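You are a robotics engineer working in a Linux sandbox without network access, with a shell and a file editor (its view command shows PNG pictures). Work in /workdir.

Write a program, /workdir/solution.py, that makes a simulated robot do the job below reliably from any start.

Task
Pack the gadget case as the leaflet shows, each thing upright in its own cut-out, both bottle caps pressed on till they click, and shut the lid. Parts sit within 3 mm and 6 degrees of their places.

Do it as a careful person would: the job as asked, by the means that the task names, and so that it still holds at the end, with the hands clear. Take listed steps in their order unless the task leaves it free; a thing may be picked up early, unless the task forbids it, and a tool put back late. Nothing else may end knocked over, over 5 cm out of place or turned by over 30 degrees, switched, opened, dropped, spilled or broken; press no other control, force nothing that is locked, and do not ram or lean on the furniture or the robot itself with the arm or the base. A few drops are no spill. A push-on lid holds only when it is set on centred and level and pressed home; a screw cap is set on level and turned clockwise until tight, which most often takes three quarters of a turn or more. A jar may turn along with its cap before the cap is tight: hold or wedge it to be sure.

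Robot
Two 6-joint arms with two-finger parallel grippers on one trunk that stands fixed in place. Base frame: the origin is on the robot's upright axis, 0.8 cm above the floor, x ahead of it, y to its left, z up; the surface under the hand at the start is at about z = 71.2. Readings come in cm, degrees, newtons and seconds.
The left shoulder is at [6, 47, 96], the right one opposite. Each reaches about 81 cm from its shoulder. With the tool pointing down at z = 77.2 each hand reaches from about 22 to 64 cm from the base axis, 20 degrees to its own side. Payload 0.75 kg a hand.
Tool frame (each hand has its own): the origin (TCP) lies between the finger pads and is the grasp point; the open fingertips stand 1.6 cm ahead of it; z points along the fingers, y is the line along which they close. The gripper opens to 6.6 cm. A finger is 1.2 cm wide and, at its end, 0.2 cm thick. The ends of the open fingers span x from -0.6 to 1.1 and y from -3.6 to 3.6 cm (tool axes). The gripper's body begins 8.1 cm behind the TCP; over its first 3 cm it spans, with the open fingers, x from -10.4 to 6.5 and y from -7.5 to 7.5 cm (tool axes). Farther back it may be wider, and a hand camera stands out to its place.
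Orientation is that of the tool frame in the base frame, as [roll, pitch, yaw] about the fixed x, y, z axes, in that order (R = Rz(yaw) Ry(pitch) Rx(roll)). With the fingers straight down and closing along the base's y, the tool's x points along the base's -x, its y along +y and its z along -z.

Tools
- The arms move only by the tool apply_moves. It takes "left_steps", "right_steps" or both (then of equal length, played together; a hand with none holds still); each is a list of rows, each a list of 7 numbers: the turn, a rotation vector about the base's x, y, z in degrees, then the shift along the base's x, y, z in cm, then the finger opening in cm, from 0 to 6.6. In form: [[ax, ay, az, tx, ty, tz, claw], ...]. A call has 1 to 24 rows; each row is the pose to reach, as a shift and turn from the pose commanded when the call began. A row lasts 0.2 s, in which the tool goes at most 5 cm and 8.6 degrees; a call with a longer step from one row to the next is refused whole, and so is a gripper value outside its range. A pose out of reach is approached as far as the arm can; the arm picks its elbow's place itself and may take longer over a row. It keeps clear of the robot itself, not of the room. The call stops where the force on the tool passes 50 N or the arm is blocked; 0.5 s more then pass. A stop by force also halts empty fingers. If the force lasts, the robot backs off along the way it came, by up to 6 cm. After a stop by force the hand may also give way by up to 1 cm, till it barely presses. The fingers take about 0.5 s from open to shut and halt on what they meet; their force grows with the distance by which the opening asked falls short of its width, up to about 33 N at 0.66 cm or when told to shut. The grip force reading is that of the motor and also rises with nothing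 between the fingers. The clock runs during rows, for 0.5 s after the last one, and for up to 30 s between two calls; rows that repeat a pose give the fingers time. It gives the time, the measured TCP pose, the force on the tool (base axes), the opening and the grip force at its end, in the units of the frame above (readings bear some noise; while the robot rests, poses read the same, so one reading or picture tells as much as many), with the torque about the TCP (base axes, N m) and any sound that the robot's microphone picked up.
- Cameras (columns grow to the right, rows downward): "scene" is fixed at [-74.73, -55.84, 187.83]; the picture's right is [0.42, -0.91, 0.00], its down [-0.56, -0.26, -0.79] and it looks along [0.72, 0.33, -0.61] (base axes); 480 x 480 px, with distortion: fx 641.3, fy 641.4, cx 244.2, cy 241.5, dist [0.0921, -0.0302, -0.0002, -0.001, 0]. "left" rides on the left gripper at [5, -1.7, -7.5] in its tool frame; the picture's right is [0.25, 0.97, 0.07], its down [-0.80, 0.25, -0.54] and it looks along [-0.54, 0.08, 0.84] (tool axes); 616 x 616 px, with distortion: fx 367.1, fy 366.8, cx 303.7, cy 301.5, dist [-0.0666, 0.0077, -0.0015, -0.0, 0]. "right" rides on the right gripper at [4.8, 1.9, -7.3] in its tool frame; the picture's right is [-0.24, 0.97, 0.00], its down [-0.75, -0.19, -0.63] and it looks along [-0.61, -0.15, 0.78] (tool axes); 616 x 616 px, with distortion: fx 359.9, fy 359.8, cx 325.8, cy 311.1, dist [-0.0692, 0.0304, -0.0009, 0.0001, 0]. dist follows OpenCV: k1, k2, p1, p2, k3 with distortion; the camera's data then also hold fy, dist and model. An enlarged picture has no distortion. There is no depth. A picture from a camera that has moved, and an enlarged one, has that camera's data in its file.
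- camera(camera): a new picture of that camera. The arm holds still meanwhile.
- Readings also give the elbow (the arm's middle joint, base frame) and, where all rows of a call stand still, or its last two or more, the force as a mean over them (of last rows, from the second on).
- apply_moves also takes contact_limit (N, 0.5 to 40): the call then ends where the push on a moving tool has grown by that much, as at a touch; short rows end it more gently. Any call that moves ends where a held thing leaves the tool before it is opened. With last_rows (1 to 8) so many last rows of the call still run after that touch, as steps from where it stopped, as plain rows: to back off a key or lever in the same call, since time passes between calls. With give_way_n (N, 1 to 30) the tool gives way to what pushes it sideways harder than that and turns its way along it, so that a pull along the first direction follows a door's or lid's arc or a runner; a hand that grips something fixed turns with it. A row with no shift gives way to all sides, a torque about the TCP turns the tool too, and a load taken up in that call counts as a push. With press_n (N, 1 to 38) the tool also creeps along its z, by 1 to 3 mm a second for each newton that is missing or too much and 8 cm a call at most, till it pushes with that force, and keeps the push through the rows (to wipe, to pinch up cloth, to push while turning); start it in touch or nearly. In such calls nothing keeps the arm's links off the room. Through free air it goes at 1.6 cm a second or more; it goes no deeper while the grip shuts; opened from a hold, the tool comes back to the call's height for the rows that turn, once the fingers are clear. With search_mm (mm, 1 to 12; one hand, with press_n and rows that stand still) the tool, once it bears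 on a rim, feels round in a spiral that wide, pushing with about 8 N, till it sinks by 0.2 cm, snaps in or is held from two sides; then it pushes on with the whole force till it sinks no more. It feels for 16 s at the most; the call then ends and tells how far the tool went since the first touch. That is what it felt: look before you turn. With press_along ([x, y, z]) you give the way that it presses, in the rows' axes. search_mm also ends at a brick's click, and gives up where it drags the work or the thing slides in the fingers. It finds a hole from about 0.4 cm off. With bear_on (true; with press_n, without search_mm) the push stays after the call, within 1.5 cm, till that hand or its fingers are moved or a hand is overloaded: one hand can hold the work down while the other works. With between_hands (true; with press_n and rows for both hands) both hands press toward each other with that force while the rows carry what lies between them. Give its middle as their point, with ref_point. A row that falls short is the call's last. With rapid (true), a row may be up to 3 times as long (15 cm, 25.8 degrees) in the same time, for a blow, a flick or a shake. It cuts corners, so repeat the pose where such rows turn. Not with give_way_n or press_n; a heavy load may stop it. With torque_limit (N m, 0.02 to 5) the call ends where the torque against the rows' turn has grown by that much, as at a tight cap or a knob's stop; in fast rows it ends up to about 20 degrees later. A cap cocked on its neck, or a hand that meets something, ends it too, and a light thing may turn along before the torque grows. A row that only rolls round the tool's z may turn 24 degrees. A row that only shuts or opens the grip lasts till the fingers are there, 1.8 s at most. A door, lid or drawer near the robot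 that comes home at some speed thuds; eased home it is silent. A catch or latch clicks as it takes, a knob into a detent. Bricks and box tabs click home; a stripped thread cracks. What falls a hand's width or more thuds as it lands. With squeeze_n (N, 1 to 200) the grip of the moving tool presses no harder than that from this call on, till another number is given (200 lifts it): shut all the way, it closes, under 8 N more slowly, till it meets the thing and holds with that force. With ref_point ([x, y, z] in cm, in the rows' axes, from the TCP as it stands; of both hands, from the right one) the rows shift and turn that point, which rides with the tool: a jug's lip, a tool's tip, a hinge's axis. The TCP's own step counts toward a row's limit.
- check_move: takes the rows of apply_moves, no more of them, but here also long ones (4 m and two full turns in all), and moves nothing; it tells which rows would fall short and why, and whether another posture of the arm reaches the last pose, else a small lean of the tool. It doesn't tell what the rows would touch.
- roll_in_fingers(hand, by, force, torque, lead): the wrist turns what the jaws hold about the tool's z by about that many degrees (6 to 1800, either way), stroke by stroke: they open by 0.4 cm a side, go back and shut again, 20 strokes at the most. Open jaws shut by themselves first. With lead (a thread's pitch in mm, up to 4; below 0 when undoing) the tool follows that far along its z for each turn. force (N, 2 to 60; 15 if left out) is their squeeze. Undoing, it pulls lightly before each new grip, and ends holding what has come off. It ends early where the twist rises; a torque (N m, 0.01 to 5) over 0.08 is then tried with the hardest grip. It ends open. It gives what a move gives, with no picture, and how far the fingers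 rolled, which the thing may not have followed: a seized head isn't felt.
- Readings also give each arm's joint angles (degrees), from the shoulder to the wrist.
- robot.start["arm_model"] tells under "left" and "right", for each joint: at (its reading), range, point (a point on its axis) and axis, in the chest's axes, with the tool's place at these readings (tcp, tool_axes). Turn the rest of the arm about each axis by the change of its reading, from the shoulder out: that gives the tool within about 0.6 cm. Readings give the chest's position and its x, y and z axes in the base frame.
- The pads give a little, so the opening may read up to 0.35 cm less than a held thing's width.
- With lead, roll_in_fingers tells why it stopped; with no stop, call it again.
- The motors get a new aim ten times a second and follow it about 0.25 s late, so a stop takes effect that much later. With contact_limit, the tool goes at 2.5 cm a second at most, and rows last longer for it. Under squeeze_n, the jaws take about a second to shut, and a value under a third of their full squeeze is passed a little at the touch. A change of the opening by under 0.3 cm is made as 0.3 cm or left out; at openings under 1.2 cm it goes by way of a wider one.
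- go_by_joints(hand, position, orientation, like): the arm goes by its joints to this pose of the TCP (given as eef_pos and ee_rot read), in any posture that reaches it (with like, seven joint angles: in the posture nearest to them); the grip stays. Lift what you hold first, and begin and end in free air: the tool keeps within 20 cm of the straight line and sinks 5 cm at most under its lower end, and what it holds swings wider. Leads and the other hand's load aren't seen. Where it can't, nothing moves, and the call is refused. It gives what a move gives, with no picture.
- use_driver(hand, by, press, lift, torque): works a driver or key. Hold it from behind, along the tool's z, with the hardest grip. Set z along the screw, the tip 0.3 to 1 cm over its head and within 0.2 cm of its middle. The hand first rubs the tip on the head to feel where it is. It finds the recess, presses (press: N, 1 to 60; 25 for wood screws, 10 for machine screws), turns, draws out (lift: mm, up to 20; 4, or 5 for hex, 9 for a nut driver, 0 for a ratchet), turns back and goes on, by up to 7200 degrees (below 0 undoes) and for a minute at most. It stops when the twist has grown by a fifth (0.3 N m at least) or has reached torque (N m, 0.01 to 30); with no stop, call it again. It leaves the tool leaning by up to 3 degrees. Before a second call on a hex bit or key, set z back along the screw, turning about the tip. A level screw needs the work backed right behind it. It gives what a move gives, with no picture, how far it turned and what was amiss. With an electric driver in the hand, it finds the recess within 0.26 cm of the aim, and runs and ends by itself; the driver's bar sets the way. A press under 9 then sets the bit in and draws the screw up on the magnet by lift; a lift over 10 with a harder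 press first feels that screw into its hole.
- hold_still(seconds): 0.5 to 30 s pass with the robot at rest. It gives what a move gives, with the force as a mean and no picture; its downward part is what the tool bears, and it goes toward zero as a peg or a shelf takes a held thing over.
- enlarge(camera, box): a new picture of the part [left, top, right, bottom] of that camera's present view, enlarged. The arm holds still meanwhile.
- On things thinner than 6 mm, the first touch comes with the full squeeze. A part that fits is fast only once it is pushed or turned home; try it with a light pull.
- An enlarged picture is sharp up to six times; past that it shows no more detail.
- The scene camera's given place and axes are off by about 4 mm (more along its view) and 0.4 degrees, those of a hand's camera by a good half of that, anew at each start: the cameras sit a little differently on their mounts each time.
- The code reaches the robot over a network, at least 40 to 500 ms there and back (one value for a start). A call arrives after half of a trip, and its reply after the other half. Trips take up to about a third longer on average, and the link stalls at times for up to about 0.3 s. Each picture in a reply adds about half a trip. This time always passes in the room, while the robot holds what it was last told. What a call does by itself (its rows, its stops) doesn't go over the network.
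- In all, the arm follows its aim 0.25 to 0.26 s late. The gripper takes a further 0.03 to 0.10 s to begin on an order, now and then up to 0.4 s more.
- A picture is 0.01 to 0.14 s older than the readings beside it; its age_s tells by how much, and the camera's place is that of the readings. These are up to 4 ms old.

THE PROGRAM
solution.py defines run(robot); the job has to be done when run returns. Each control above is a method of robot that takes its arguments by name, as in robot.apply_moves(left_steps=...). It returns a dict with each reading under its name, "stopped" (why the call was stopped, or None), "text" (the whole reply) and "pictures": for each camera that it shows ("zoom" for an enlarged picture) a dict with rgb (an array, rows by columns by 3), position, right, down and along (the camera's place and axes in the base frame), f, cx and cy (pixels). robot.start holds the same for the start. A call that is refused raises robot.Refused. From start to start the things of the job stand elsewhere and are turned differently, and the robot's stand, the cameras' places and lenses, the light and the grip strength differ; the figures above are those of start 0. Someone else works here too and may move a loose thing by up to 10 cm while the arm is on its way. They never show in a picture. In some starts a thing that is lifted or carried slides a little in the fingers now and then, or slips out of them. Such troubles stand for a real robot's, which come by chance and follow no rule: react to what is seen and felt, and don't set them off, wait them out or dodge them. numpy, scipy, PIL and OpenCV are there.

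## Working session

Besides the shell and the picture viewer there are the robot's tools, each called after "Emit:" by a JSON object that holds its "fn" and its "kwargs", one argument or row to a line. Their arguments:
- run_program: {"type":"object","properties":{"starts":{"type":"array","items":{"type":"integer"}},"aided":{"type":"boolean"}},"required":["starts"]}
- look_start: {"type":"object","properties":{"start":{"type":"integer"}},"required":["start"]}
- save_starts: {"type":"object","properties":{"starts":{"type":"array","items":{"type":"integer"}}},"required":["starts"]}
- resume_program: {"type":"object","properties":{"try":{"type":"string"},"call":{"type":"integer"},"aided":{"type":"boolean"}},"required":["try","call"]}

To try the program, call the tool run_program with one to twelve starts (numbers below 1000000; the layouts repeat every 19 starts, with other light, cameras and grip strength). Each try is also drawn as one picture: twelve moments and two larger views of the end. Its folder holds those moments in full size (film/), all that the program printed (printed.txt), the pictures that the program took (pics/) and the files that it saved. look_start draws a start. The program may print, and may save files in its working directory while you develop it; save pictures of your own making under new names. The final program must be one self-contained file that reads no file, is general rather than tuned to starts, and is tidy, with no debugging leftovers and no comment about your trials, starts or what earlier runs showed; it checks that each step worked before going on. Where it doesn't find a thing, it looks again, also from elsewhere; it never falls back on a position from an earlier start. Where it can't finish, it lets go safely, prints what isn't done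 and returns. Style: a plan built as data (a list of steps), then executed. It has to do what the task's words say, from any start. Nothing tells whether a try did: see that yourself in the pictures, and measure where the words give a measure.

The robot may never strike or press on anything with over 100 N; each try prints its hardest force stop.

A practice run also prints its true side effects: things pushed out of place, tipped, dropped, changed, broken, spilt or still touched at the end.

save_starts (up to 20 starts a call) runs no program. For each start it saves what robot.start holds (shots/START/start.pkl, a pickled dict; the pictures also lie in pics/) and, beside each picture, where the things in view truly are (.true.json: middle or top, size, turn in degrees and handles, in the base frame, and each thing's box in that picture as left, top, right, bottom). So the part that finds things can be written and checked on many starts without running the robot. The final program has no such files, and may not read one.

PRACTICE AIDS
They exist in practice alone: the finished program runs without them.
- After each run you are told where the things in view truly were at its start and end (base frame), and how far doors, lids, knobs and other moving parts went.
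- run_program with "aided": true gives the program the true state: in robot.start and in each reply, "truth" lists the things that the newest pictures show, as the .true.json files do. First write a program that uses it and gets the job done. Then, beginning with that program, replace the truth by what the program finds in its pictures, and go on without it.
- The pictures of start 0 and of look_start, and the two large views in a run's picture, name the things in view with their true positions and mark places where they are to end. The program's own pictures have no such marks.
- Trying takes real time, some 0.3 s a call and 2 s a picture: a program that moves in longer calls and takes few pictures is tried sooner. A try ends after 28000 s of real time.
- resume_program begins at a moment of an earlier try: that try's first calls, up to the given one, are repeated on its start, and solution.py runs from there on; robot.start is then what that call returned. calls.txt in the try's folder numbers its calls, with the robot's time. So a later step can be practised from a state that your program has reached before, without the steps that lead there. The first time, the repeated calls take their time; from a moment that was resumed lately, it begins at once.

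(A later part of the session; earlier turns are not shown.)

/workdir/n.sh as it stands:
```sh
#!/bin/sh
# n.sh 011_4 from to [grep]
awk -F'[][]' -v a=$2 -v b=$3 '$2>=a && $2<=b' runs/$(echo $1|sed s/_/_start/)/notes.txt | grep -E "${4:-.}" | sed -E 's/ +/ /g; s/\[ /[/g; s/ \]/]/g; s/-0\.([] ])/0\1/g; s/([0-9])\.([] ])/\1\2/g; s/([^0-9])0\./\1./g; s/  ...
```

```bash
cd /workdir && ls && wc -l src/*
```

```text
an1.py
an2.py
an3.py
build.sh
cache
cal_case.py
dev.py
e1.py
e2.py
e3.py
e4.py
e5.py
ed.py
geo.py
kin_fit.py
lib0.py
n.sh
off.py
pics
rec.py
replay.py
runs
shapefit.py
shots
show.py
solution.py
src
src_021
start0
t1.py
t10.py
t11.py
t12.py
t13.py
t14.py
t15.py
t16.py
t2.py
t20.py
t21.py
t22.py
t23.py
t24.py
t25.py
t26.py
t27.py
t28.py
t29.py
t3.py
t30.py
t31.py
t32.py
t4.py
t5.py
t6.py
t7.py
t8.py
t9.py
tmp
tr.py
util.py
x1.py
   153 src/a_geometry.py
   351 src/b_bodies.py
   261 src/c_vision.py
   336 src/d_arm.py
   127 src/e_space.py
   380 src/f_scene.py
   186 src/g_plan.py
   264 src/h_job.py
    29 src/z_run.py
  2087 total
```

```bash
cd /workdir && ./n.sh 025_39 335 385 | cut -c1-260
```

```text
[335] gl l [-.01 .09 .1] [.1 -.1 -.4] F [1 -1 5] w 2.02 push 2
[336] grip 2.82 -> 2.82 .0
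[337] pa l [-.02 -.19 .11] [-.2 0 -.1] F [3 -2 -4] w 2.82
[338] case m.62 s34 [0 .01 -.01] [0 0 0]
[338] case m.62 s34 [0 .01 -.02] [.1 0 0]
[338] gold cap m.62 s12 [-.03 .03 -.04] [0 -.1 0]
[338] gold cap m.69 s12 [-.28 .19 .41] [.1 -.2 -.1]
[338] STEP press_home
[338] PRESS gold cap
[339] pa l [-.02 -.13 .1] [-.1 -.1 .1] F [-3 2 1] w .0
[340] pa l [.04 -.01 -.03] [0 .1 .1] F [-6 4 1] w .0
[341] case m.51 s47 [-.04 -.04 -.06] [0 .1 0]
[341] case m.53 s47 [-.06 -.04 -.06] [0 .4 0]
[342] pa l [-.02 -.07 .18] [.1 .1 -.3] F [1 -1 3] w .0
[343] gl l [.05 0 .2] [-.2 0 .1] F [1 -2 5] w .0 push 2
[344] REPLY None ['heard: snap']
[344] be l [-.06 .04 -.1] [.1 .1 0] F [2 -2 6] w .0 push 6
[345] bd l F [-4 3 8] push 6
[346] pr l [-.04 .01 .01] [.1 .2 0] F [0 0 3] w .0 push 2
[347] pa l [.07 -.03 -.17] [.2 .2 0] F [2 0 -4] w .0
[347] STEP pack
[347] PICK insert right [55.73 -27.19 72.07] w 4.83 tool z [0 -.09 -1] x [.09 -.99 .09]
[348] pa l [.08 -.01 -.02] [.1 -.2 .1] F [6 -4 -1] w .0
[349] pa l [.1 .14 0] [0 0 .1] F [6 -3 2] w .0
[350] pa l [.04 .04 -.06] [.2 -.1 .1] F [4 -1 2] w .0
[351] pa r [-.02 -.08 -.06] [-.2 -.1 -.1] F [-6 -3 -2] w 6.09
[352] pa r [-.02 .08 -.04] [0 .1 0] F [-10 -4 1] w 6.09
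[353] insert m.81 s100 [.03 -.01 .03] [-.1 0 .1]
[353] insert m.82 s100 [.03 -.01 .03] [-.3 0 .1]
[354] pa r [-.16 -.14 .15] [0 .1 -.1] F [1 1 3] w 6.09
[355] insert m.76 s93 [-.03 -.03 -.03] [-.1 0 0]
[355] insert m.77 s93 [-.03 -.02 -.03] [-.1 0 0]
[356] pa r [-.21 -.06 .06] [0 0 .1] F [-1 -2 2] w 6.09
[357] grip .0 -> 4.42 3.5
[357] PUT insert case [-4.2 0 3.72] 0 depth 1.3
[358] pa r [-.26 0 -.14] [.1 .4 .3] F [-1 -2 -5] w 4.16
[359] pa r [-.04 0 -.07] [-.1 .2 0] F [10 6 -1] w 4.16
[360] pa r [-.14 .16 -.13] [-.1 .1 .2] F [-9 -9 -3] w 4.16
[361] pa r [-.23 -.08 -.2] [-.3 0 .1] F [-9 -13 -1] w 4.16
[362] insert m.71 s39 [-.02 .01 -.06] [0 .1 -.5]
[362] insert m.72 s38 [-.02 .01 -.07] [0 .3 -.5]
[362] case m.00 s0 [0 0 0] [0 0 0]
[362] case m.00 s0 [0 0 0] [0 0 0]
[363] pa r [-.03 -.01 0] [.1 .1 .1] F [1 2 1] w 4.16
[364] insert m.70 s39 [-.02 .01 -.06] [0 .1 -.5]
[364] insert m.70 s39 [-.02 .01 -.07] [0 .1 -.5]
[364] case m.00 s0 [0 0 0] [0 0 0]
[364] case m.00 s0 [0 0 0] [0 0 0]
[365] gl r [-.02 .01 .33] [.1 -.3 -.2] F [1 1 6] w 4.18 push .7
[366] st r [-.16 -.05 -.04] [0 .1 -.2] F [-8 -12 2] w 4.18 push .7
[367] REPLY stopped in row 2 (right hand): the force on the tool passed its limit at 121 N (the readings are from after the stop); the commanded pose is now the measured one []
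[369] TROUBLE stopped in row 2 (right hand): the force on the tool passed its limit at 121 N (the readings are from after the stop); the commanded pose is now the measured one
[369] PICK insert left [39.6 2.14 75.31] w 4.83 tool z [.01 -.17 -.98] x [-.06 .98 -.17]
[370] pa r [-.09 -.12 -.11] [-.1 .1 .1] F [0 0 -4] w 6.18
[371] pa r [0 -.07 .18] [-.2 -.4 -.2] F [7 5 1] w 6.18
[372] pa r [.03 -.12 .01] [-.1 -.4 .1] F [4 2 3] w 6.18
[373] pa l [.01 -.09 .04] [-.1 .3 .2] F [-4 4 -1] w 5.98
[374] pa l [-.08 -.09 .11] [-.3 0 0] F [-6 7 2] w 5.98
[375] insert m.29 s101 [0 .05 .15] [0 0 .2]
[375] insert m.78 s98 [-.9 -.02 .28] [-.2 12 .2]
[376] pa l [-.01 .08 .11] [-.3 .1 0] F [-8 8 1] w 5.98
[377] insert m.78 s103 [.02 .01 -.04] [0 .1 0]
[377] insert m.78 s103 [.02 .01 -.04] [0 .1 0]
[378] pa l [0 0 .11] [-.2 -.1 -.3] F [2 -1 2] w 5.98
[379] grip .0 -> 4.38 5.3
[379] PUT insert case [-4.2 0 3.72] 0 depth 1.3
[380] pa l [-.08 .01 -.19] [.3 .2 .3] F [1 -1 -4] w 4.2
[381] pa l [-.09 .01 -.37] [0 .2 .1] F [7 -10 -4] w 4.2
[382] insert m.76 s42 [0 0 .05] [0 .1 .2]
[382] insert m.76 s42 [0 -.01 .03] [-.1 .1 .2]
[382] case m.66 s15 [-.02 .15 -.01] [.2 0 0]
[382] case m.66 s15 [-.01 .15 -.02] [0 0 -.1]
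[383] pa l [-.04 .07 -.22] [.1 .1 0] F [0 -2 2] w 4.2
[384] insert m.75 s42 [-.01 0 .04] [0 .3 .1]
[384] insert m.75 s42 [-.01 -.01 .03] [-.1 .3 .1]
[384] case m.64 s9 [.1 .02 -.06] [.1 -.1 -.1]
[384] case m.72 s8 [.22 -.13 -.14] [0 0 .8]
[385] gl l [-.02 -.11 .16] [-.2 -.2 .2] F [2 -1 3] w 4.25 push .7
```

```bash
cd /workdir
cat src/h_job.py src/z_run.py
```

```text
# ---------------------------------------------------------------- handling the things

FIRMEST = 43
LID_DRAWN = 70


class Packer:
    """Carries out the steps of the plan."""

    def __init__(self, robot):
        self.scene, self.whim = Scene(robot), 0.

    def look_round(self):
        scene = self.scene
        for arm in scene.arms:
            arm.take_aim(max(2, 100 - arm.reading[2, 3]))
        for arm in scene.arms:
            arm.swing(scene.home(arm))
        scene.survey()

    def perch(self, arm, tool):
        """Goes to above a pose of the tool, just over the tops of the things, and looks."""
        rise = max(3, self.scene.bed + TALLEST + ROOM - arm.lowest(tool))
        self.scene.travel(arm, arm.solve(raised(tool, rise)))
        return arm.look()

    def pick_up(self, thing, grasp):
        scene, arm = self.scene, grasp.arm
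        arm.claw = min(WIDE_OPEN, grasp.width + 1.3 - min(0.7, self.whim) * scene.random.random())
        planned = thing.pose @ grasp.tool

        def goal_in(view):
            if not scene.shows(view, thing):
                thing.put(None)
                raise Trouble(f"the {thing.name} is not where it was")
            if thing.is_packed or norm(untwist(inv(planned) @ thing.pose @ grasp.tool)[3:]) > 0.3:
                raise Trouble(f"the {thing.name} lies another way than it seemed")
            return thing.pose @ grasp.tool

        goal = goal_in(self.perch(arm, planned))
        hover = thing.at(thing.handle.points)[:, 2].max() + 0.9 - arm.lowest(goal)
        arm.glide(backed(goal, hover))
        goal = goal_in(arm.look())
        arm.glide(backed(goal, hover - 0.3), goal, speed=4)
        arm.grip(0, 7 if thing.is_soft else 200)
        if not -0.6 - thing.is_soft < arm.opening - grasp.width < 0.2:
            arm.grip(grasp.width + 1.3)
            raise Trouble(f"the fingers did not close on the {thing.name}")
        pads = pose(*Fingers.PAD)
        miss = untwist(inv(arm.pose @ pads) @ goal @ pads) * (1, 0, 1, 0, 1, 0)
        arm.load, arm.hold = thing, pads @ twist(miss) @ inv(grasp.tool @ pads)
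        thing.put(arm.pose @ arm.hold, arm)

    def set_down(self, thing, stop):
        scene, arm = self.scene, thing.parent
        is_seat, hover = stop.depth > 0.5, stop.depth * Body.scale + 1

        def goal(x=0., y=0., z=0.):
            return pose(*scene.case.pose[:3, :3] @ (x, y, z)) @ stop.pose @ inv(thing.local)

        def take_in(view):
            is_seen = scene.shows_load(view)
            if stop.holder:
                scene.check_case(view)
            return is_seen

        def stir(x, y):
            turn = np.linspace(0, 4 * math.pi, 23)
            circles = np.sqrt(np.sin(turn / 4)) * np.exp(1j * turn)
            arm.follow(arm.path([goal(x * at.real, y * at.imag, -0.1) for at in circles]), arm.push)

        is_seen = take_in(self.perch(arm, goal()))
        arm.glide(goal(z=hover), speed=5)
        if not (take_in(arm.look()) or is_seen or self.whim > 1):
            raise Trouble(f"the {thing.name} is not seen in the fingers")
        arm.heard_click = False
        arm.glide(goal(z=hover - 0.4), goal(z=-0.1), speed=2.5, push=2 if is_seat and not thing.is_soft else 0.7)
        if is_seat and (thing.is_soft or (thing.pose - stop.pose)[2, 3] > 0.35):
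            stir(0.25, 0.5 if thing.is_soft else 0.25)
        high = (thing.pose - stop.pose)[2, 3]
        if high > max(0.5, stop.depth - 1.1) and not arm.heard_click:
            arm.glide(goal(z=hover))
            raise Trouble(f"the {thing.name} stays {high:.1f} cm too high")
        arm.load = None
        thing.put(stop.pose, stop.holder)
        arm.grip(arm.opening + (2 if thing.is_soft else 0.8))
        self.inspect(arm, thing, is_seat)

    def inspect(self, arm, thing, is_seat=True):
        """Draws the hand back from a thing, and sees where it is and whether that is its seat."""
        scene = self.scene
        thing.has_clicked |= arm.heard_click and is_seat
        arm.glide(raised(arm.pose, max(4, scene.bed + TALLEST + ROOM - arm.lowest(arm.pose))), speed=6)
        if thing.has_clicked:
            thing.parent, thing.local = thing.seat.holder, thing.seat.local
            return
        view = arm.look()
        if thing.parent:
            scene.check_case(view)
        expected = thing.pose
        if not scene.shows(view, thing) or is_seat and not thing.is_packed:
            thing.put(expected)
            scene.examine(thing)

    def press(self, body, point, firmest):
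        """Presses shut fingers on a point of a body, ever harder, till something clicks."""
        scene = self.scene
        arm, turn = best_touch(scene, [body.at(point)], self.whim)
        arm.claw, arm.heard_click = 0., False
        scene.check_case(self.perch(arm, pose(*body.at(point)) @ turn))
        tool = pose(*body.at(point)) @ turn
        arm.glide(raised(tool, 0.8))
        arm.glide(raised(tool, -0.1), speed=2, push=2)
        for push in range(6, firmest + 6, 4):
            if arm.heard_click or arm.force[2] > firmest or (tool - arm.pose)[2, 3] > 2.5:
                break
            arm.bear_down(push)
        arm.follow([arm.q] * 6, 2)
        return arm

    def carry(self, thing, aside=False):
        """Makes the next move on a thing's way to its seat, or aside; tells whether there is one."""
        move = best_way(self.scene, thing, self.whim, aside)[1]
        if move:
            (self.set_down if thing.is_held else self.pick_up)(thing, move)
        return bool(move)

    def make_room(self, thing):
        """Takes up the nearest other thing that stands close by."""
        def distance(other):
            return norm(skin(other, other.pose)[:, None, :2] - skin(thing, thing.pose)[:, :2], axis=2).min()

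        if not any(distance(other) < 7 and self.carry(other, aside=True)
                   for other in sorted(self.scene.loose(thing), key=lambda other: distance(other) - other.size[2] / 2)):
            raise Trouble(f"no arm can take the {thing.name} to its place")

    def advance(self, thing):
        """Takes a thing one move nearer to its seat, once all the others are in order."""
        scene = self.scene
        held = next((arm.load for arm in scene.arms if arm.load), None)
        missing = [other for other in (thing, *scene.things.values()) if other.local is None]
        if held:
            if not (held is thing and self.carry(thing) or self.carry(held, aside=True)):
                raise Trouble(f"there is no place for the {held.name}")
        elif missing:
            scene.search(missing[0])
        elif thing.is_stuck and scene.random.random() < 0.7:
            self.inspect(self.press(thing, thing.size * (0, 0, 1), 12), thing)
        elif not (any(scene.is_in_case(other) and self.carry(other, aside=True) for other in scene.loose(thing))
                  or self.carry(thing)):
            self.make_room(thing)

    def persist(self, act, is_done):
        """Acts till the work is done, in a new way after each trouble."""
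        self.whim, reason = 0., "it does not stay so"
        for _ in range(30):
            if not is_done() and self.whim < 3:
                try:
                    act()
                except Trouble as trouble:
                    self.whim, reason = self.whim + 0.3, trouble
        if not is_done():
            raise Trouble(reason)

    def pack(self, *names):
        """Packs things in this order, but those last that need a relay or are hemmed in."""
        things = [self.scene.things[name] for name in names]
        while rest := [thing for thing in things if not thing.is_packed]:
            cost = cache(lambda thing: 0 if thing.local is None else best_way(self.scene, thing, 0)[0])
            thing = next((thing for limit in (RELAY_COST + 1, np.inf) for thing in rest
                          if len(rest) > 1 and cost(thing) < limit), rest[0])
            self.persist(lambda: self.advance(thing), lambda: thing.is_packed)

    def press_home(self, name):
        cap = self.scene.things[name]

        def act():
            if cap.is_packed:
                self.inspect(self.press(cap, cap.size * (0, 0, 1), FIRMEST), cap)
                if not cap.has_clicked:
                    raise Trouble(f"the {cap.name} does not click")
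            else:
                self.advance(cap)

        self.persist(act, lambda: cap.is_packed and cap.has_clicked)

    def pull_lid(self):
        """Pinches a side wall of the open lid and draws it forward."""
        scene, lid = self.scene, self.scene.lid

        def tool(arm, angle, back=0.):
            point = moved(lid.sized(lid.opened(scene.case, angle)), np.array([-13.5, 13.2 * arm.side, 1]))
            return pose(*point, heading(scene.case.pose), -82) @ FINGERS_DOWN @ pose(*-Fingers.PAD - (0, 0, back))

        angles = lid.angle + (LID_DRAWN - lid.angle) * eased(20)
        arm = max(scene.arms, key=lambda arm: 20 * self.whim * scene.random.random()
                  + min(leeway(arm.solve(tool(arm, angle))) for angle in angles))
        arm.claw = 2.5
        scene.travel(arm, arm.solve(tool(arm, lid.angle, 5)))
        fit = scene.sight(lid, arm.look(), lid.pose, 0.3, 1)
        if fit.match < SURE or abs(untwist(inv(lid.pose) @ fit.pose)[1]) > 0.7:
            raise Trouble("the lid is not where it was")
        arm.glide(tool(arm, lid.angle), speed=4)
        arm.grip(0, 7)
        arm.follow(arm.path([tool(arm, angle) for angle in angles]))
        arm.grip(2)
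        arm.glide(tool(arm, LID_DRAWN, 12), speed=5)
        lid.turn_to(scene.case, LID_DRAWN)

    def lower_lid(self):
        """Eases the half shut lid down with the fingertips on its top."""
        scene, lid = self.scene, self.scene.lid
        spot = np.array([-17.6, math.copysign(7, scene.case.pose[1, 3]), 3.8])
        points = [moved(lid.sized(lid.opened(scene.case, angle)), spot)
                  for angle in np.linspace(lid.angle + 3, 2, 22)]
        arm, turn = best_touch(scene, points, self.whim)
        arm.claw = 0.
        scene.travel(arm, arm.solve(raised(pose(*points[0]), 3) @ turn))
        arm.glide(pose(*points[0]) @ turn)
        arm.heard_click = False
        arm.follow(arm.path([pose(*point) @ turn for point in points]))
        arm.glide(raised(arm.pose, 4))
        lid.has_clicked |= arm.heard_click

    def shut_lid(self):
        scene, lid = self.scene, self.scene.lid

        def act():
            arm = scene.arms[int(scene.case.pose[1, 3] < 0)]
            scene.check_lid(arm)
            if lid.angle > LID_DRAWN + 15:
                self.pull_lid()
            elif lid.angle > 6:
                self.lower_lid()
            elif not lid.has_clicked:
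                arm = self.press(lid, np.array([-17.8, arm.side, 3.8]), FIRMEST)
                arm.glide(raised(arm.pose, 4))
                lid.has_clicked = arm.heard_click
                if not lid.has_clicked:
                    raise Trouble("the lid does not click")
                scene.check_lid(arm)

        self.persist(act, lambda: lid.has_clicked and lid.angle <= 6)

    def stand_clear(self):
        for arm in self.scene.arms:
            self.scene.travel(arm, self.scene.home(arm))

    def let_go(self):
        """Sets down what is held, on a tray or else where the hand is, and stands clear."""
        scene = self.scene
        for arm in scene.arms:
            with suppress(Trouble):
                self.persist(lambda: self.carry(arm.load, aside=True), lambda: not arm.load)
            with suppress(Trouble):
                if arm.load:
                    frame = arm.load.pose
                    turn = pose(*-frame[:3, 3]) @ frame
                    rest = Relief(scene, arm.load).resting_heights(turn, frame[None, :3, 3])[0]
                    arm.glide(raised(arm.pose, rest - frame[2, 3]), speed=3, push=1)
                    arm.load.put(arm.load.pose)
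                    arm.load = None
                    arm.grip(arm.opening + 1)
        self.persist(self.stand_clear, lambda: all(abs(arm.q - scene.home(arm)).max() < 5 for arm in scene.arms))
# ---------------------------------------------------------------- the plan

PLAN = [
    (Packer.look_round,),
    (Packer.pack, "battery bank", "mouse", "folding charger", "fast charger"),
    (Packer.pack, "mist bottle", "adaptor", "cologne", "flashlight", "lip balm"),
    (Packer.pack, "blue cap"),
    (Packer.press_home, "blue cap"),
    (Packer.pack, "gold cap"),
    (Packer.press_home, "gold cap"),
    (Packer.pack, "insert"),
    (Packer.pack, "earbud case", "mint tin", "card reader", "cable reel"),
    (Packer.shut_lid,),
    (Packer.stand_clear,),
]


def run(robot):
    packer = Packer(robot)
    for done, (action, *names) in enumerate(PLAN):
        try:
            action(packer, *names)
        except (Trouble, robot.Refused) as trouble:
            print(f"Stopped because {trouble}. Not done:")
            for action, *names in PLAN[done:]:
                print(" ", action.__name__.replace("_", " "), ", ".join(names))
            with suppress(Trouble, robot.Refused):
                packer.let_go()
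            return
```

```bash
cd /workdir && cat src/d_arm.py
```

```text
# ---------------------------------------------------------------- the arms

UPPER_ARM, ELBOW_BEND, FOREARM, HAND = 30.585, 11.227, 30., 19.974
JOINT_RANGE = np.array([(-170, -100, 21, -170, 5, -172), (170, 68.5, 170, 170, 122, 172)])
FINGERS_DOWN = pose(pitch=180)
WIDE_OPEN = 6.6
# The ball (x, y, z, radius) that fills the bracket on the back of the hand.
BRACKET = (-8, 0, -12.7, 3.6)
# How far readings are apt to be off. Joints: offsets, give per N m, play (degrees);
# then twists of the shoulder's stand and of the camera's mount.
ERROR_SIZES = np.r_[0.6, 1, 1, 2, 2, 2, 0, 0.2, 0.3, 1.5, 1.5, 2, 0, 0, 0, 0.4, 0.4, 0.4,
                    0.4, 0.4, 0.4, 0.005, 0.005, 0, 0.08, 0.08, 0.08, 0.004, 0.004, 0.004]


class Linkage:
    """An arm's geometry, both as it is read and as it truly stands."""

    def __init__(self, side, mount):
        self.side, self.mount = side, mount
        self.shoulder = pose(6, 47 * side, 96)
        self.errors = np.zeros(len(ERROR_SIZES))

    def frames(self, q):
        """The frames at the six joints, then the tool's."""
        waist = self.shoulder @ pose(yaw=-self.side * q[0])
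        upper = waist @ pose(pitch=q[1] + ELBOW_BEND)
        elbow = upper @ pose(z=UPPER_ARM, pitch=q[2] - ELBOW_BEND)
        roll = elbow @ pose(z=FOREARM, yaw=-self.side * q[3])
        wrist = roll @ pose(pitch=q[4])
        hand = wrist @ pose(yaw=-self.side * q[5])
        return np.array([waist, upper, elbow, roll, wrist, hand, hand @ pose(z=HAND)])

    def screws(self, frames):
        """The twist of a turn by one radian, a column for each joint."""
        axes = frames[range(6), :3, [2, 1, 1, 2, 1, 2]]
        axes[[0, 3, 5]] *= -self.side
        return np.c_[np.cross(frames[:6, :3, 3], axes), axes].T

    def gravity(self, q):
        """The torque of the arm's weight on each joint, in N m."""
        frames = self.frames(q)
        at = frames[:, :3, 3]
        centres = np.array([(at[1] + 2 * at[2]) / 3, (at[2] + at[3]) / 2,
                            moved(frames[6], np.array([-1.5, 0, -11]))])
        masses = (np.arange(6) <= np.c_[[1, 2, 5]]) * np.c_[[0.8, 0.75, 0.85]]
        screws = self.screws(frames)
        rise = screws[2] + centres[:, 1:2] * screws[3] - centres[:, :1] * screws[4]
        return -0.0981 * (masses * rise).sum(0)

    def angles(self, tool):
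        """The joint angles for a pose of the tool (or for many), stretched out if it is too far."""
        x, y, z = np.moveaxis((tool - self.shoulder)[..., :3, 3] - HAND * tool[..., :3, 2], -1, 0)
        span = np.clip(np.sqrt(x * x + y * y + z * z), 5, UPPER_ARM + FOREARM - 1e-3)
        waist, dip = np.arctan2(y, x), np.arctan2(np.hypot(x, y), z)
        up, down = (np.arccos((a * a + span * span - b * b) / (2 * a * span))
                    for a, b in ((UPPER_ARM, FOREARM), (FOREARM, UPPER_ARM)))
        (cw, sw), (cd, sd) = ((np.cos(a), np.sin(a)) for a in (waist, dip + down))
        x, y, z = np.moveaxis(tool[..., :3, :3], (-2, -1), (0, 1))
        x, y = cw * x + sw * y, cw * y - sw * x
        x, z = cd * x - sd * z, sd * x + cd * z
        q = [-self.side * waist, dip - up, up + down, -self.side * np.arctan2(y[2], x[2]),
             np.arccos(np.clip(z[2], -1, 1)), -self.side * np.arctan2(z[1], -z[0])]
        return np.degrees(np.stack(q, -1)) + (0, -ELBOW_BEND, ELBOW_BEND, 0, 0, 0)

    def bending(self, q):
        """How the joints' errors add to their readings."""
        torque = self.gravity(q)
        return np.c_[np.eye(6), np.diag(torque), np.diag(np.tanh(torque * (1, 1, 1, 20, 20, 100)))]

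    def stand(self):
        return self.shoulder @ twist(self.errors[18:24]) @ inv(self.shoulder)

    def true_frames(self, q):
        return self.stand() @ self.frames(q + self.bending(q) @ self.errors[:18])

    def camera(self, q):
        return self.true_frames(q)[6] @ self.mount @ twist(self.errors[24:])

    def camera_rates(self, q):
        """The camera's twist for each of the errors."""
        return np.c_[self.screws(self.true_frames(q)) @ np.radians(self.bending(q)),
                     adjoint(self.shoulder), adjoint(self.camera(q))]

    def solve_roughly(self, tools):
        return self.angles(inv(self.stand()) @ tools) - self.errors[:6]

    def solve(self, tool):
        """The readings at which the tool truly has this pose."""
        q = self.solve_roughly(tool)
        return q - self.bending(q)[:, 6:] @ self.errors[6:18]


def leeway(q):
    """The least angle by which a joint stays within its range."""
    return np.minimum(q - JOINT_RANGE[0], JOINT_RANGE[1] - q).min(-1)


def eased(count):
    """Shares of a way that starts and ends gently."""
    share = np.arange(1, count + 1) / count
    return share * share * (3 - 2 * share)


class Arm(Linkage):
    """Drives an arm, making up for the sag and the friction of its joints."""

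    GIVE = np.array([0.3, 0.154, 0.16, 0.9, 0.7, 0])
    PUSH_SHARE = np.array([1, 1.55, 1.55, 0.8, 0.8, 1])
    FRICTION = np.array([0.27, 0.2, 0.4, 0.12, 0.08, 0.28])
    LOAD_FRICTION = np.array([0, 0.068, 0, 0, 0, 0])

    def __init__(self, robot, name):
        super().__init__(1 if name == "left" else -1, None)
        self.robot, self.name = robot, name
        self.claw, self.push, self.heard_click = WIDE_OPEN, 0., False
        self.load = self.hold = self.aim = self.partner = None
        self.read(robot.start)
        self.mount = inv(self.reading) @ told_pose(robot.start["pictures"][name])

    @property
    def pose(self):
        return self.true_frames(self.q)[6]

    def read(self, reply):
        self.reading = pose(*reply[self.name + "_eef_pos"], *reply[self.name + "_ee_rot"][::-1])
        self.q = self.angles(self.reading)
        self.opening, self.force = reply[self.name + "_grip_width"], reply[self.name + "_wrist_force"]
        self.heard_click |= any(sound in str(reply.get("heard")) for sound in ("click", "snap"))

    def take_aim(self, rise):
        """Gives the motors a known aim a little above the tool, for rows count from their aim."""
        aim = raised(self.reading, rise)
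        self.aim, self.push = np.clip(self.angles(aim), *JOINT_RANGE), 0.
        aim = self.frames(self.aim)[6]
        self.read(self.robot.go_by_joints(
            hand=self.name, position=aim[:3, 3].tolist(), like=np.insert(self.aim, 2, 0).tolist(),
            orientation=Rotation.from_matrix(aim[:3, :3]).as_euler("xyz", degrees=True).tolist()))

    def send(self, aims, **options):
        """Plays one row for each aim of the joints."""
        before, rows = self.frames(self.aim)[6], []
        for aim in aims:
            tool = self.frames(aim)[6]
            turn = np.degrees(untwist(tool @ inv(before))[3:])
            rows.append(np.r_[turn, (tool - before)[:3, 3], self.claw].round(5).tolist())
        reply = self.robot.apply_moves(**{self.name + "_steps": rows}, **options)
        self.read(reply)
        self.aim = aims[-1]
        fault = reply["stopped"] or "out of reach" in reply["text"] and "a pose was out of reach"
        if self.load and (self.opening < 0.25 or "left the tool" in str(fault)):
            lost, self.load = self.load, None
            row = norm(np.subtract(aims, self.q), axis=1).argmin()
            lost.put(self.true_frames(aims[max(0, row - 3)])[6] @ lost.local)
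            lost.put(None)
            lost.has_fallen, fault = True, f"the {lost.name} slipped out of the fingers"
        if fault:
            self.take_aim(1.5)
            self.partner.take_aim(0.5)
            raise Trouble(fault)

    def torques(self, q, push):
        """What the joints bear while the fingertips push down with so many newtons."""
        frames, force = self.frames(q), np.array([0, 0, push])
        wrench = np.r_[force, np.cross(moved(frames[6], Fingers.TIP), force)]
        return self.gravity(q) + self.PUSH_SHARE * (wrench @ self.screws(frames)) / 100

    def follow(self, path, push=0.):
        """Goes through these readings and ends with this push."""
        lead, aims = self.aim - self.q + self.GIVE * self.torques(self.q, self.push), [self.aim]
        pushes = np.linspace(self.push, push, len(path) + 1)[1:]
        if push < self.push:
            pushes = np.maximum(push, self.push - 7 * np.arange(1, len(path) + 1))
        for last, q, self.push in zip((self.q, *path), path, pushes):
            torque = self.torques(q, self.push)
            band = self.FRICTION + self.LOAD_FRICTION * abs(torque)
            lead = np.clip(lead + 12 * (q - last), -band, band)
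            aim = q - self.GIVE * torque + lead
            step = untwist(inv(self.frames(aims[-1])[6]) @ self.frames(aim)[6])
            aims.extend(np.linspace(aims[-1], aim, 2 + int(max(norm(step[:3]) / 4.6, norm(step[3:]) / 0.14)))[1:])
        for part in np.array_split(aims[1:] + aims[-1:], math.ceil(len(aims) / 24)):
            self.send(part)

    def bear_down(self, push):
        """Pushes down where the fingertips rest, and lets the push lean a little to all sides."""
        self.follow([self.q] * 2, push)
        turn = np.linspace(0, 3 * math.pi, 16)
        sway = 0.025 * push * np.sqrt(np.sin(turn / 3)) * np.exp(1j * turn)
        self.send([self.aim + (0, 0, 0, at.real, at.imag, 0) for at in sway])

    def pass_freely(self, path):
        """Goes through these readings, or back again if something is in the way."""
        start, was_free = self.q, not self.push
        self.follow(path)
        if was_free and norm((self.pose - self.true_frames(path[-1])[6])[:3, 3]) > 1.2:
            self.follow(np.r_[path[::-1], [start]])
            raise Trouble(f"something is in the way of the {self.name} hand")

    def swing(self, goal):
        """Turns the joints evenly to these readings."""
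        start = self.q
        tools = [self.frames(q)[6] for q in np.linspace(start, goal, 11)]
        steps = np.array([untwist(inv(a) @ b) for a, b in zip(tools, tools[1:])])
        rows = 15 * max(norm(steps[:, :3], axis=1).max() / 3.3, norm(steps[:, 3:], axis=1).max() / 0.115)
        legs = 1 + int(rows / 20)
        for end in np.linspace(start, goal, legs + 1)[1:]:
            self.pass_freely(self.q + np.outer(eased(3 + int(rows / legs)), end - self.q))

    def glide(self, *goals, speed=8., push=0.):
        """Takes the tool straight to one pose after the other, at so many cm a second."""
        tools = []
        for start, goal in zip((self.pose, *goals), goals):
            way = untwist(inv(start) @ goal)
            rows = 3 + int(max(5 * norm(way[:3]) / speed, 16 * norm(way[3:])))
            tools.extend(start @ twist(np.outer(eased(rows), way)))
        if push:
            self.follow(self.path(tools), push)
        else:
            self.pass_freely(self.path(tools))

    def path(self, tools):
        """The readings for these poses of the tool."""
        path = np.array([self.solve(tool) for tool in tools])
        if leeway(path[-1]) < -1:
            raise Trouble(f"the {self.name} arm does not reach")
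        return path

    def grip(self, opening, squeeze=200):
        self.claw = float(np.clip(opening, 0, WIDE_OPEN))
        self.send([self.aim] * 4, squeeze_n=squeeze)

    def view_of(self, picture, camera):
        """A view without the part that the fingers fill."""
        view = View(picture, camera)
        view.cover(self.camera(self.q) @ inv(self.mount), Fingers(self.opening).solids, int(picture["f"] / 70))
        view.arm, view.q = self, self.q
        return view

    def look(self):
        return self.view_of(self.robot.camera(camera=self.name)["pictures"][self.name], self.camera(self.q))

    def zoom(self, view, points):
        """An enlarged view of the part of the present one that shows these points."""
        middle, radius = cv2.minEnclosingCircle(np.float32(view.project(np.eye(4), points)))
        half = min(radius + 25, len(view.rgb) / 2)
        middle = np.clip(middle, half, len(view.rgb) - half)
        box = np.r_[middle - half, middle + half].astype(int).tolist()
        picture = self.robot.enlarge(camera=self.name, box=box)["pictures"]["zoom"]
        return self.view_of(picture, view.camera @ inv(view.told) @ told_pose(picture))

    def balls(self, opening):
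        """Centres and radii of balls that fill the hand, in the tool's frame."""
        balls = [(*self.mount[:3, 3], 1.8), BRACKET, (-5, 0, -13.5, 3.1),
                 (0, 0, -12.5, 3.8), (0, 0, -16, 3.8), (0, 0, -20, 4.5)]
        balls += [(x, y, -9.6, 1.8) for x in (-1.2, 0.8) for y in np.linspace(-6.4, 6.4, 9)]
        for solid in Fingers(opening).solids:
            sections = solid.points.reshape(-1, 4, 3)[:, [0, 1, 3, 2]]
            sections = np.concatenate([sections, (sections + np.roll(sections, 1, 1))[:, ::2] / 2], 1)
            for a, b in zip(sections, sections[1:]):
                count = 12 if len(sections) == 2 else 3
                balls += [(*point, 0) for point in np.linspace(a, b, count).reshape(-1, 3)]
        return np.array(balls)

    def bulk(self):
        """The balls of the hand as it is now, with those of its load."""
        balls = self.balls(self.opening)
        return np.r_[balls, skin(self.load, self.load.local)] if self.load else balls

    def lowest(self, tool):
        balls = self.bulk()
        return (moved(tool, balls[:, :3])[:, 2] - balls[:, 3]).min()


class Calibration:
    """The arms' errors, the things' scale and the bed's height that suit all sightings best.

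    An anchor is a place (x, y, yaw) where a body stood still while it was sighted."""

    def __init__(self, arms):
        self.arms = arms
        self.sizes = np.r_[0.03, 1.5, ERROR_SIZES, ERROR_SIZES]
        self.expected = np.r_[0.96, 72, 0 * ERROR_SIZES, 0 * ERROR_SIZES]
        self.values = self.expected.copy()
        self.sightings = []
        Body.scale = self.values[0]

    @property
    def bed(self):
        return self.values[1]

    def new_anchor(self, frame):
        place = np.r_[frame[:2, 3], heading(frame)]
        self.sizes = np.r_[self.sizes, 5, 5, 20]
        self.expected, self.values = np.r_[self.expected, place], np.r_[self.values, place]
        return len(self.values) - 3

    def anchored(self, anchor, height=0.):
        x, y, yaw = self.values[anchor:anchor + 3]
        return pose(x, y, self.bed + height, yaw)

    def share(self, arm):
        first = 2 + self.arms.index(arm) * len(ERROR_SIZES)
        return slice(first, first + len(ERROR_SIZES))

    def add(self, view, body, fit, anchor, height=0.):
        """Takes in the fit of a level body that stands so high over the bed."""
        arm, q = view.arm, view.q
        ray = (inv(fit.pose) @ view.camera)[:3, 3]
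        error = 0.08 / body.size.max()
        jitter = (spread(fit.pose, 0.03, 0.1, arm.true_frames(q)[5])
                  + spread(fit.pose, 0.02, math.degrees(error)))
        jitter[:3, :3] += error ** 2 * np.outer(ray, ray)
        soften = inv(np.eye(6) + fit.information @ jitter)
        self.sightings.append((arm, q, inv(view.camera) @ fit.pose, Body.scale, anchor, height,
                               soften @ fit.information, soften @ fit.pull))

    def improve(self):
        normal = np.eye(len(self.values))
        slope = (self.expected - self.values) / np.maximum(self.sizes, 1e-9)
        for arm, q, sighted, scale, anchor, height, information, pull in self.sightings:
            place = self.anchored(anchor, height)
            foreseen = inv(arm.camera(q)) @ place
            foreseen[:3, 3] *= scale / Body.scale
            miss = untwist(inv(sighted) @ foreseen)
            rates = np.zeros((6, len(self.values)))
            rates[:3, 0] = inv(foreseen)[:3, 3] / Body.scale
            rates[2, 1], rates[5, anchor + 2] = 1, math.radians(1)
            rates[:2, anchor:anchor + 2] = place[:2, :2].T
            rates[:, self.share(arm)] = -adjoint(inv(place)) @ arm.camera_rates(q)
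            rates *= self.sizes
            trust = (1 + miss @ information @ miss / 20) ** -0.5
            normal += trust * rates.T @ information @ rates
            slope += trust * rates.T @ (pull - information @ miss)
        self.values = self.values + self.sizes * np.linalg.solve(normal, slope)
        Body.scale = self.values[0]
        for arm in self.arms:
            arm.errors = self.values[self.share(arm)]
```

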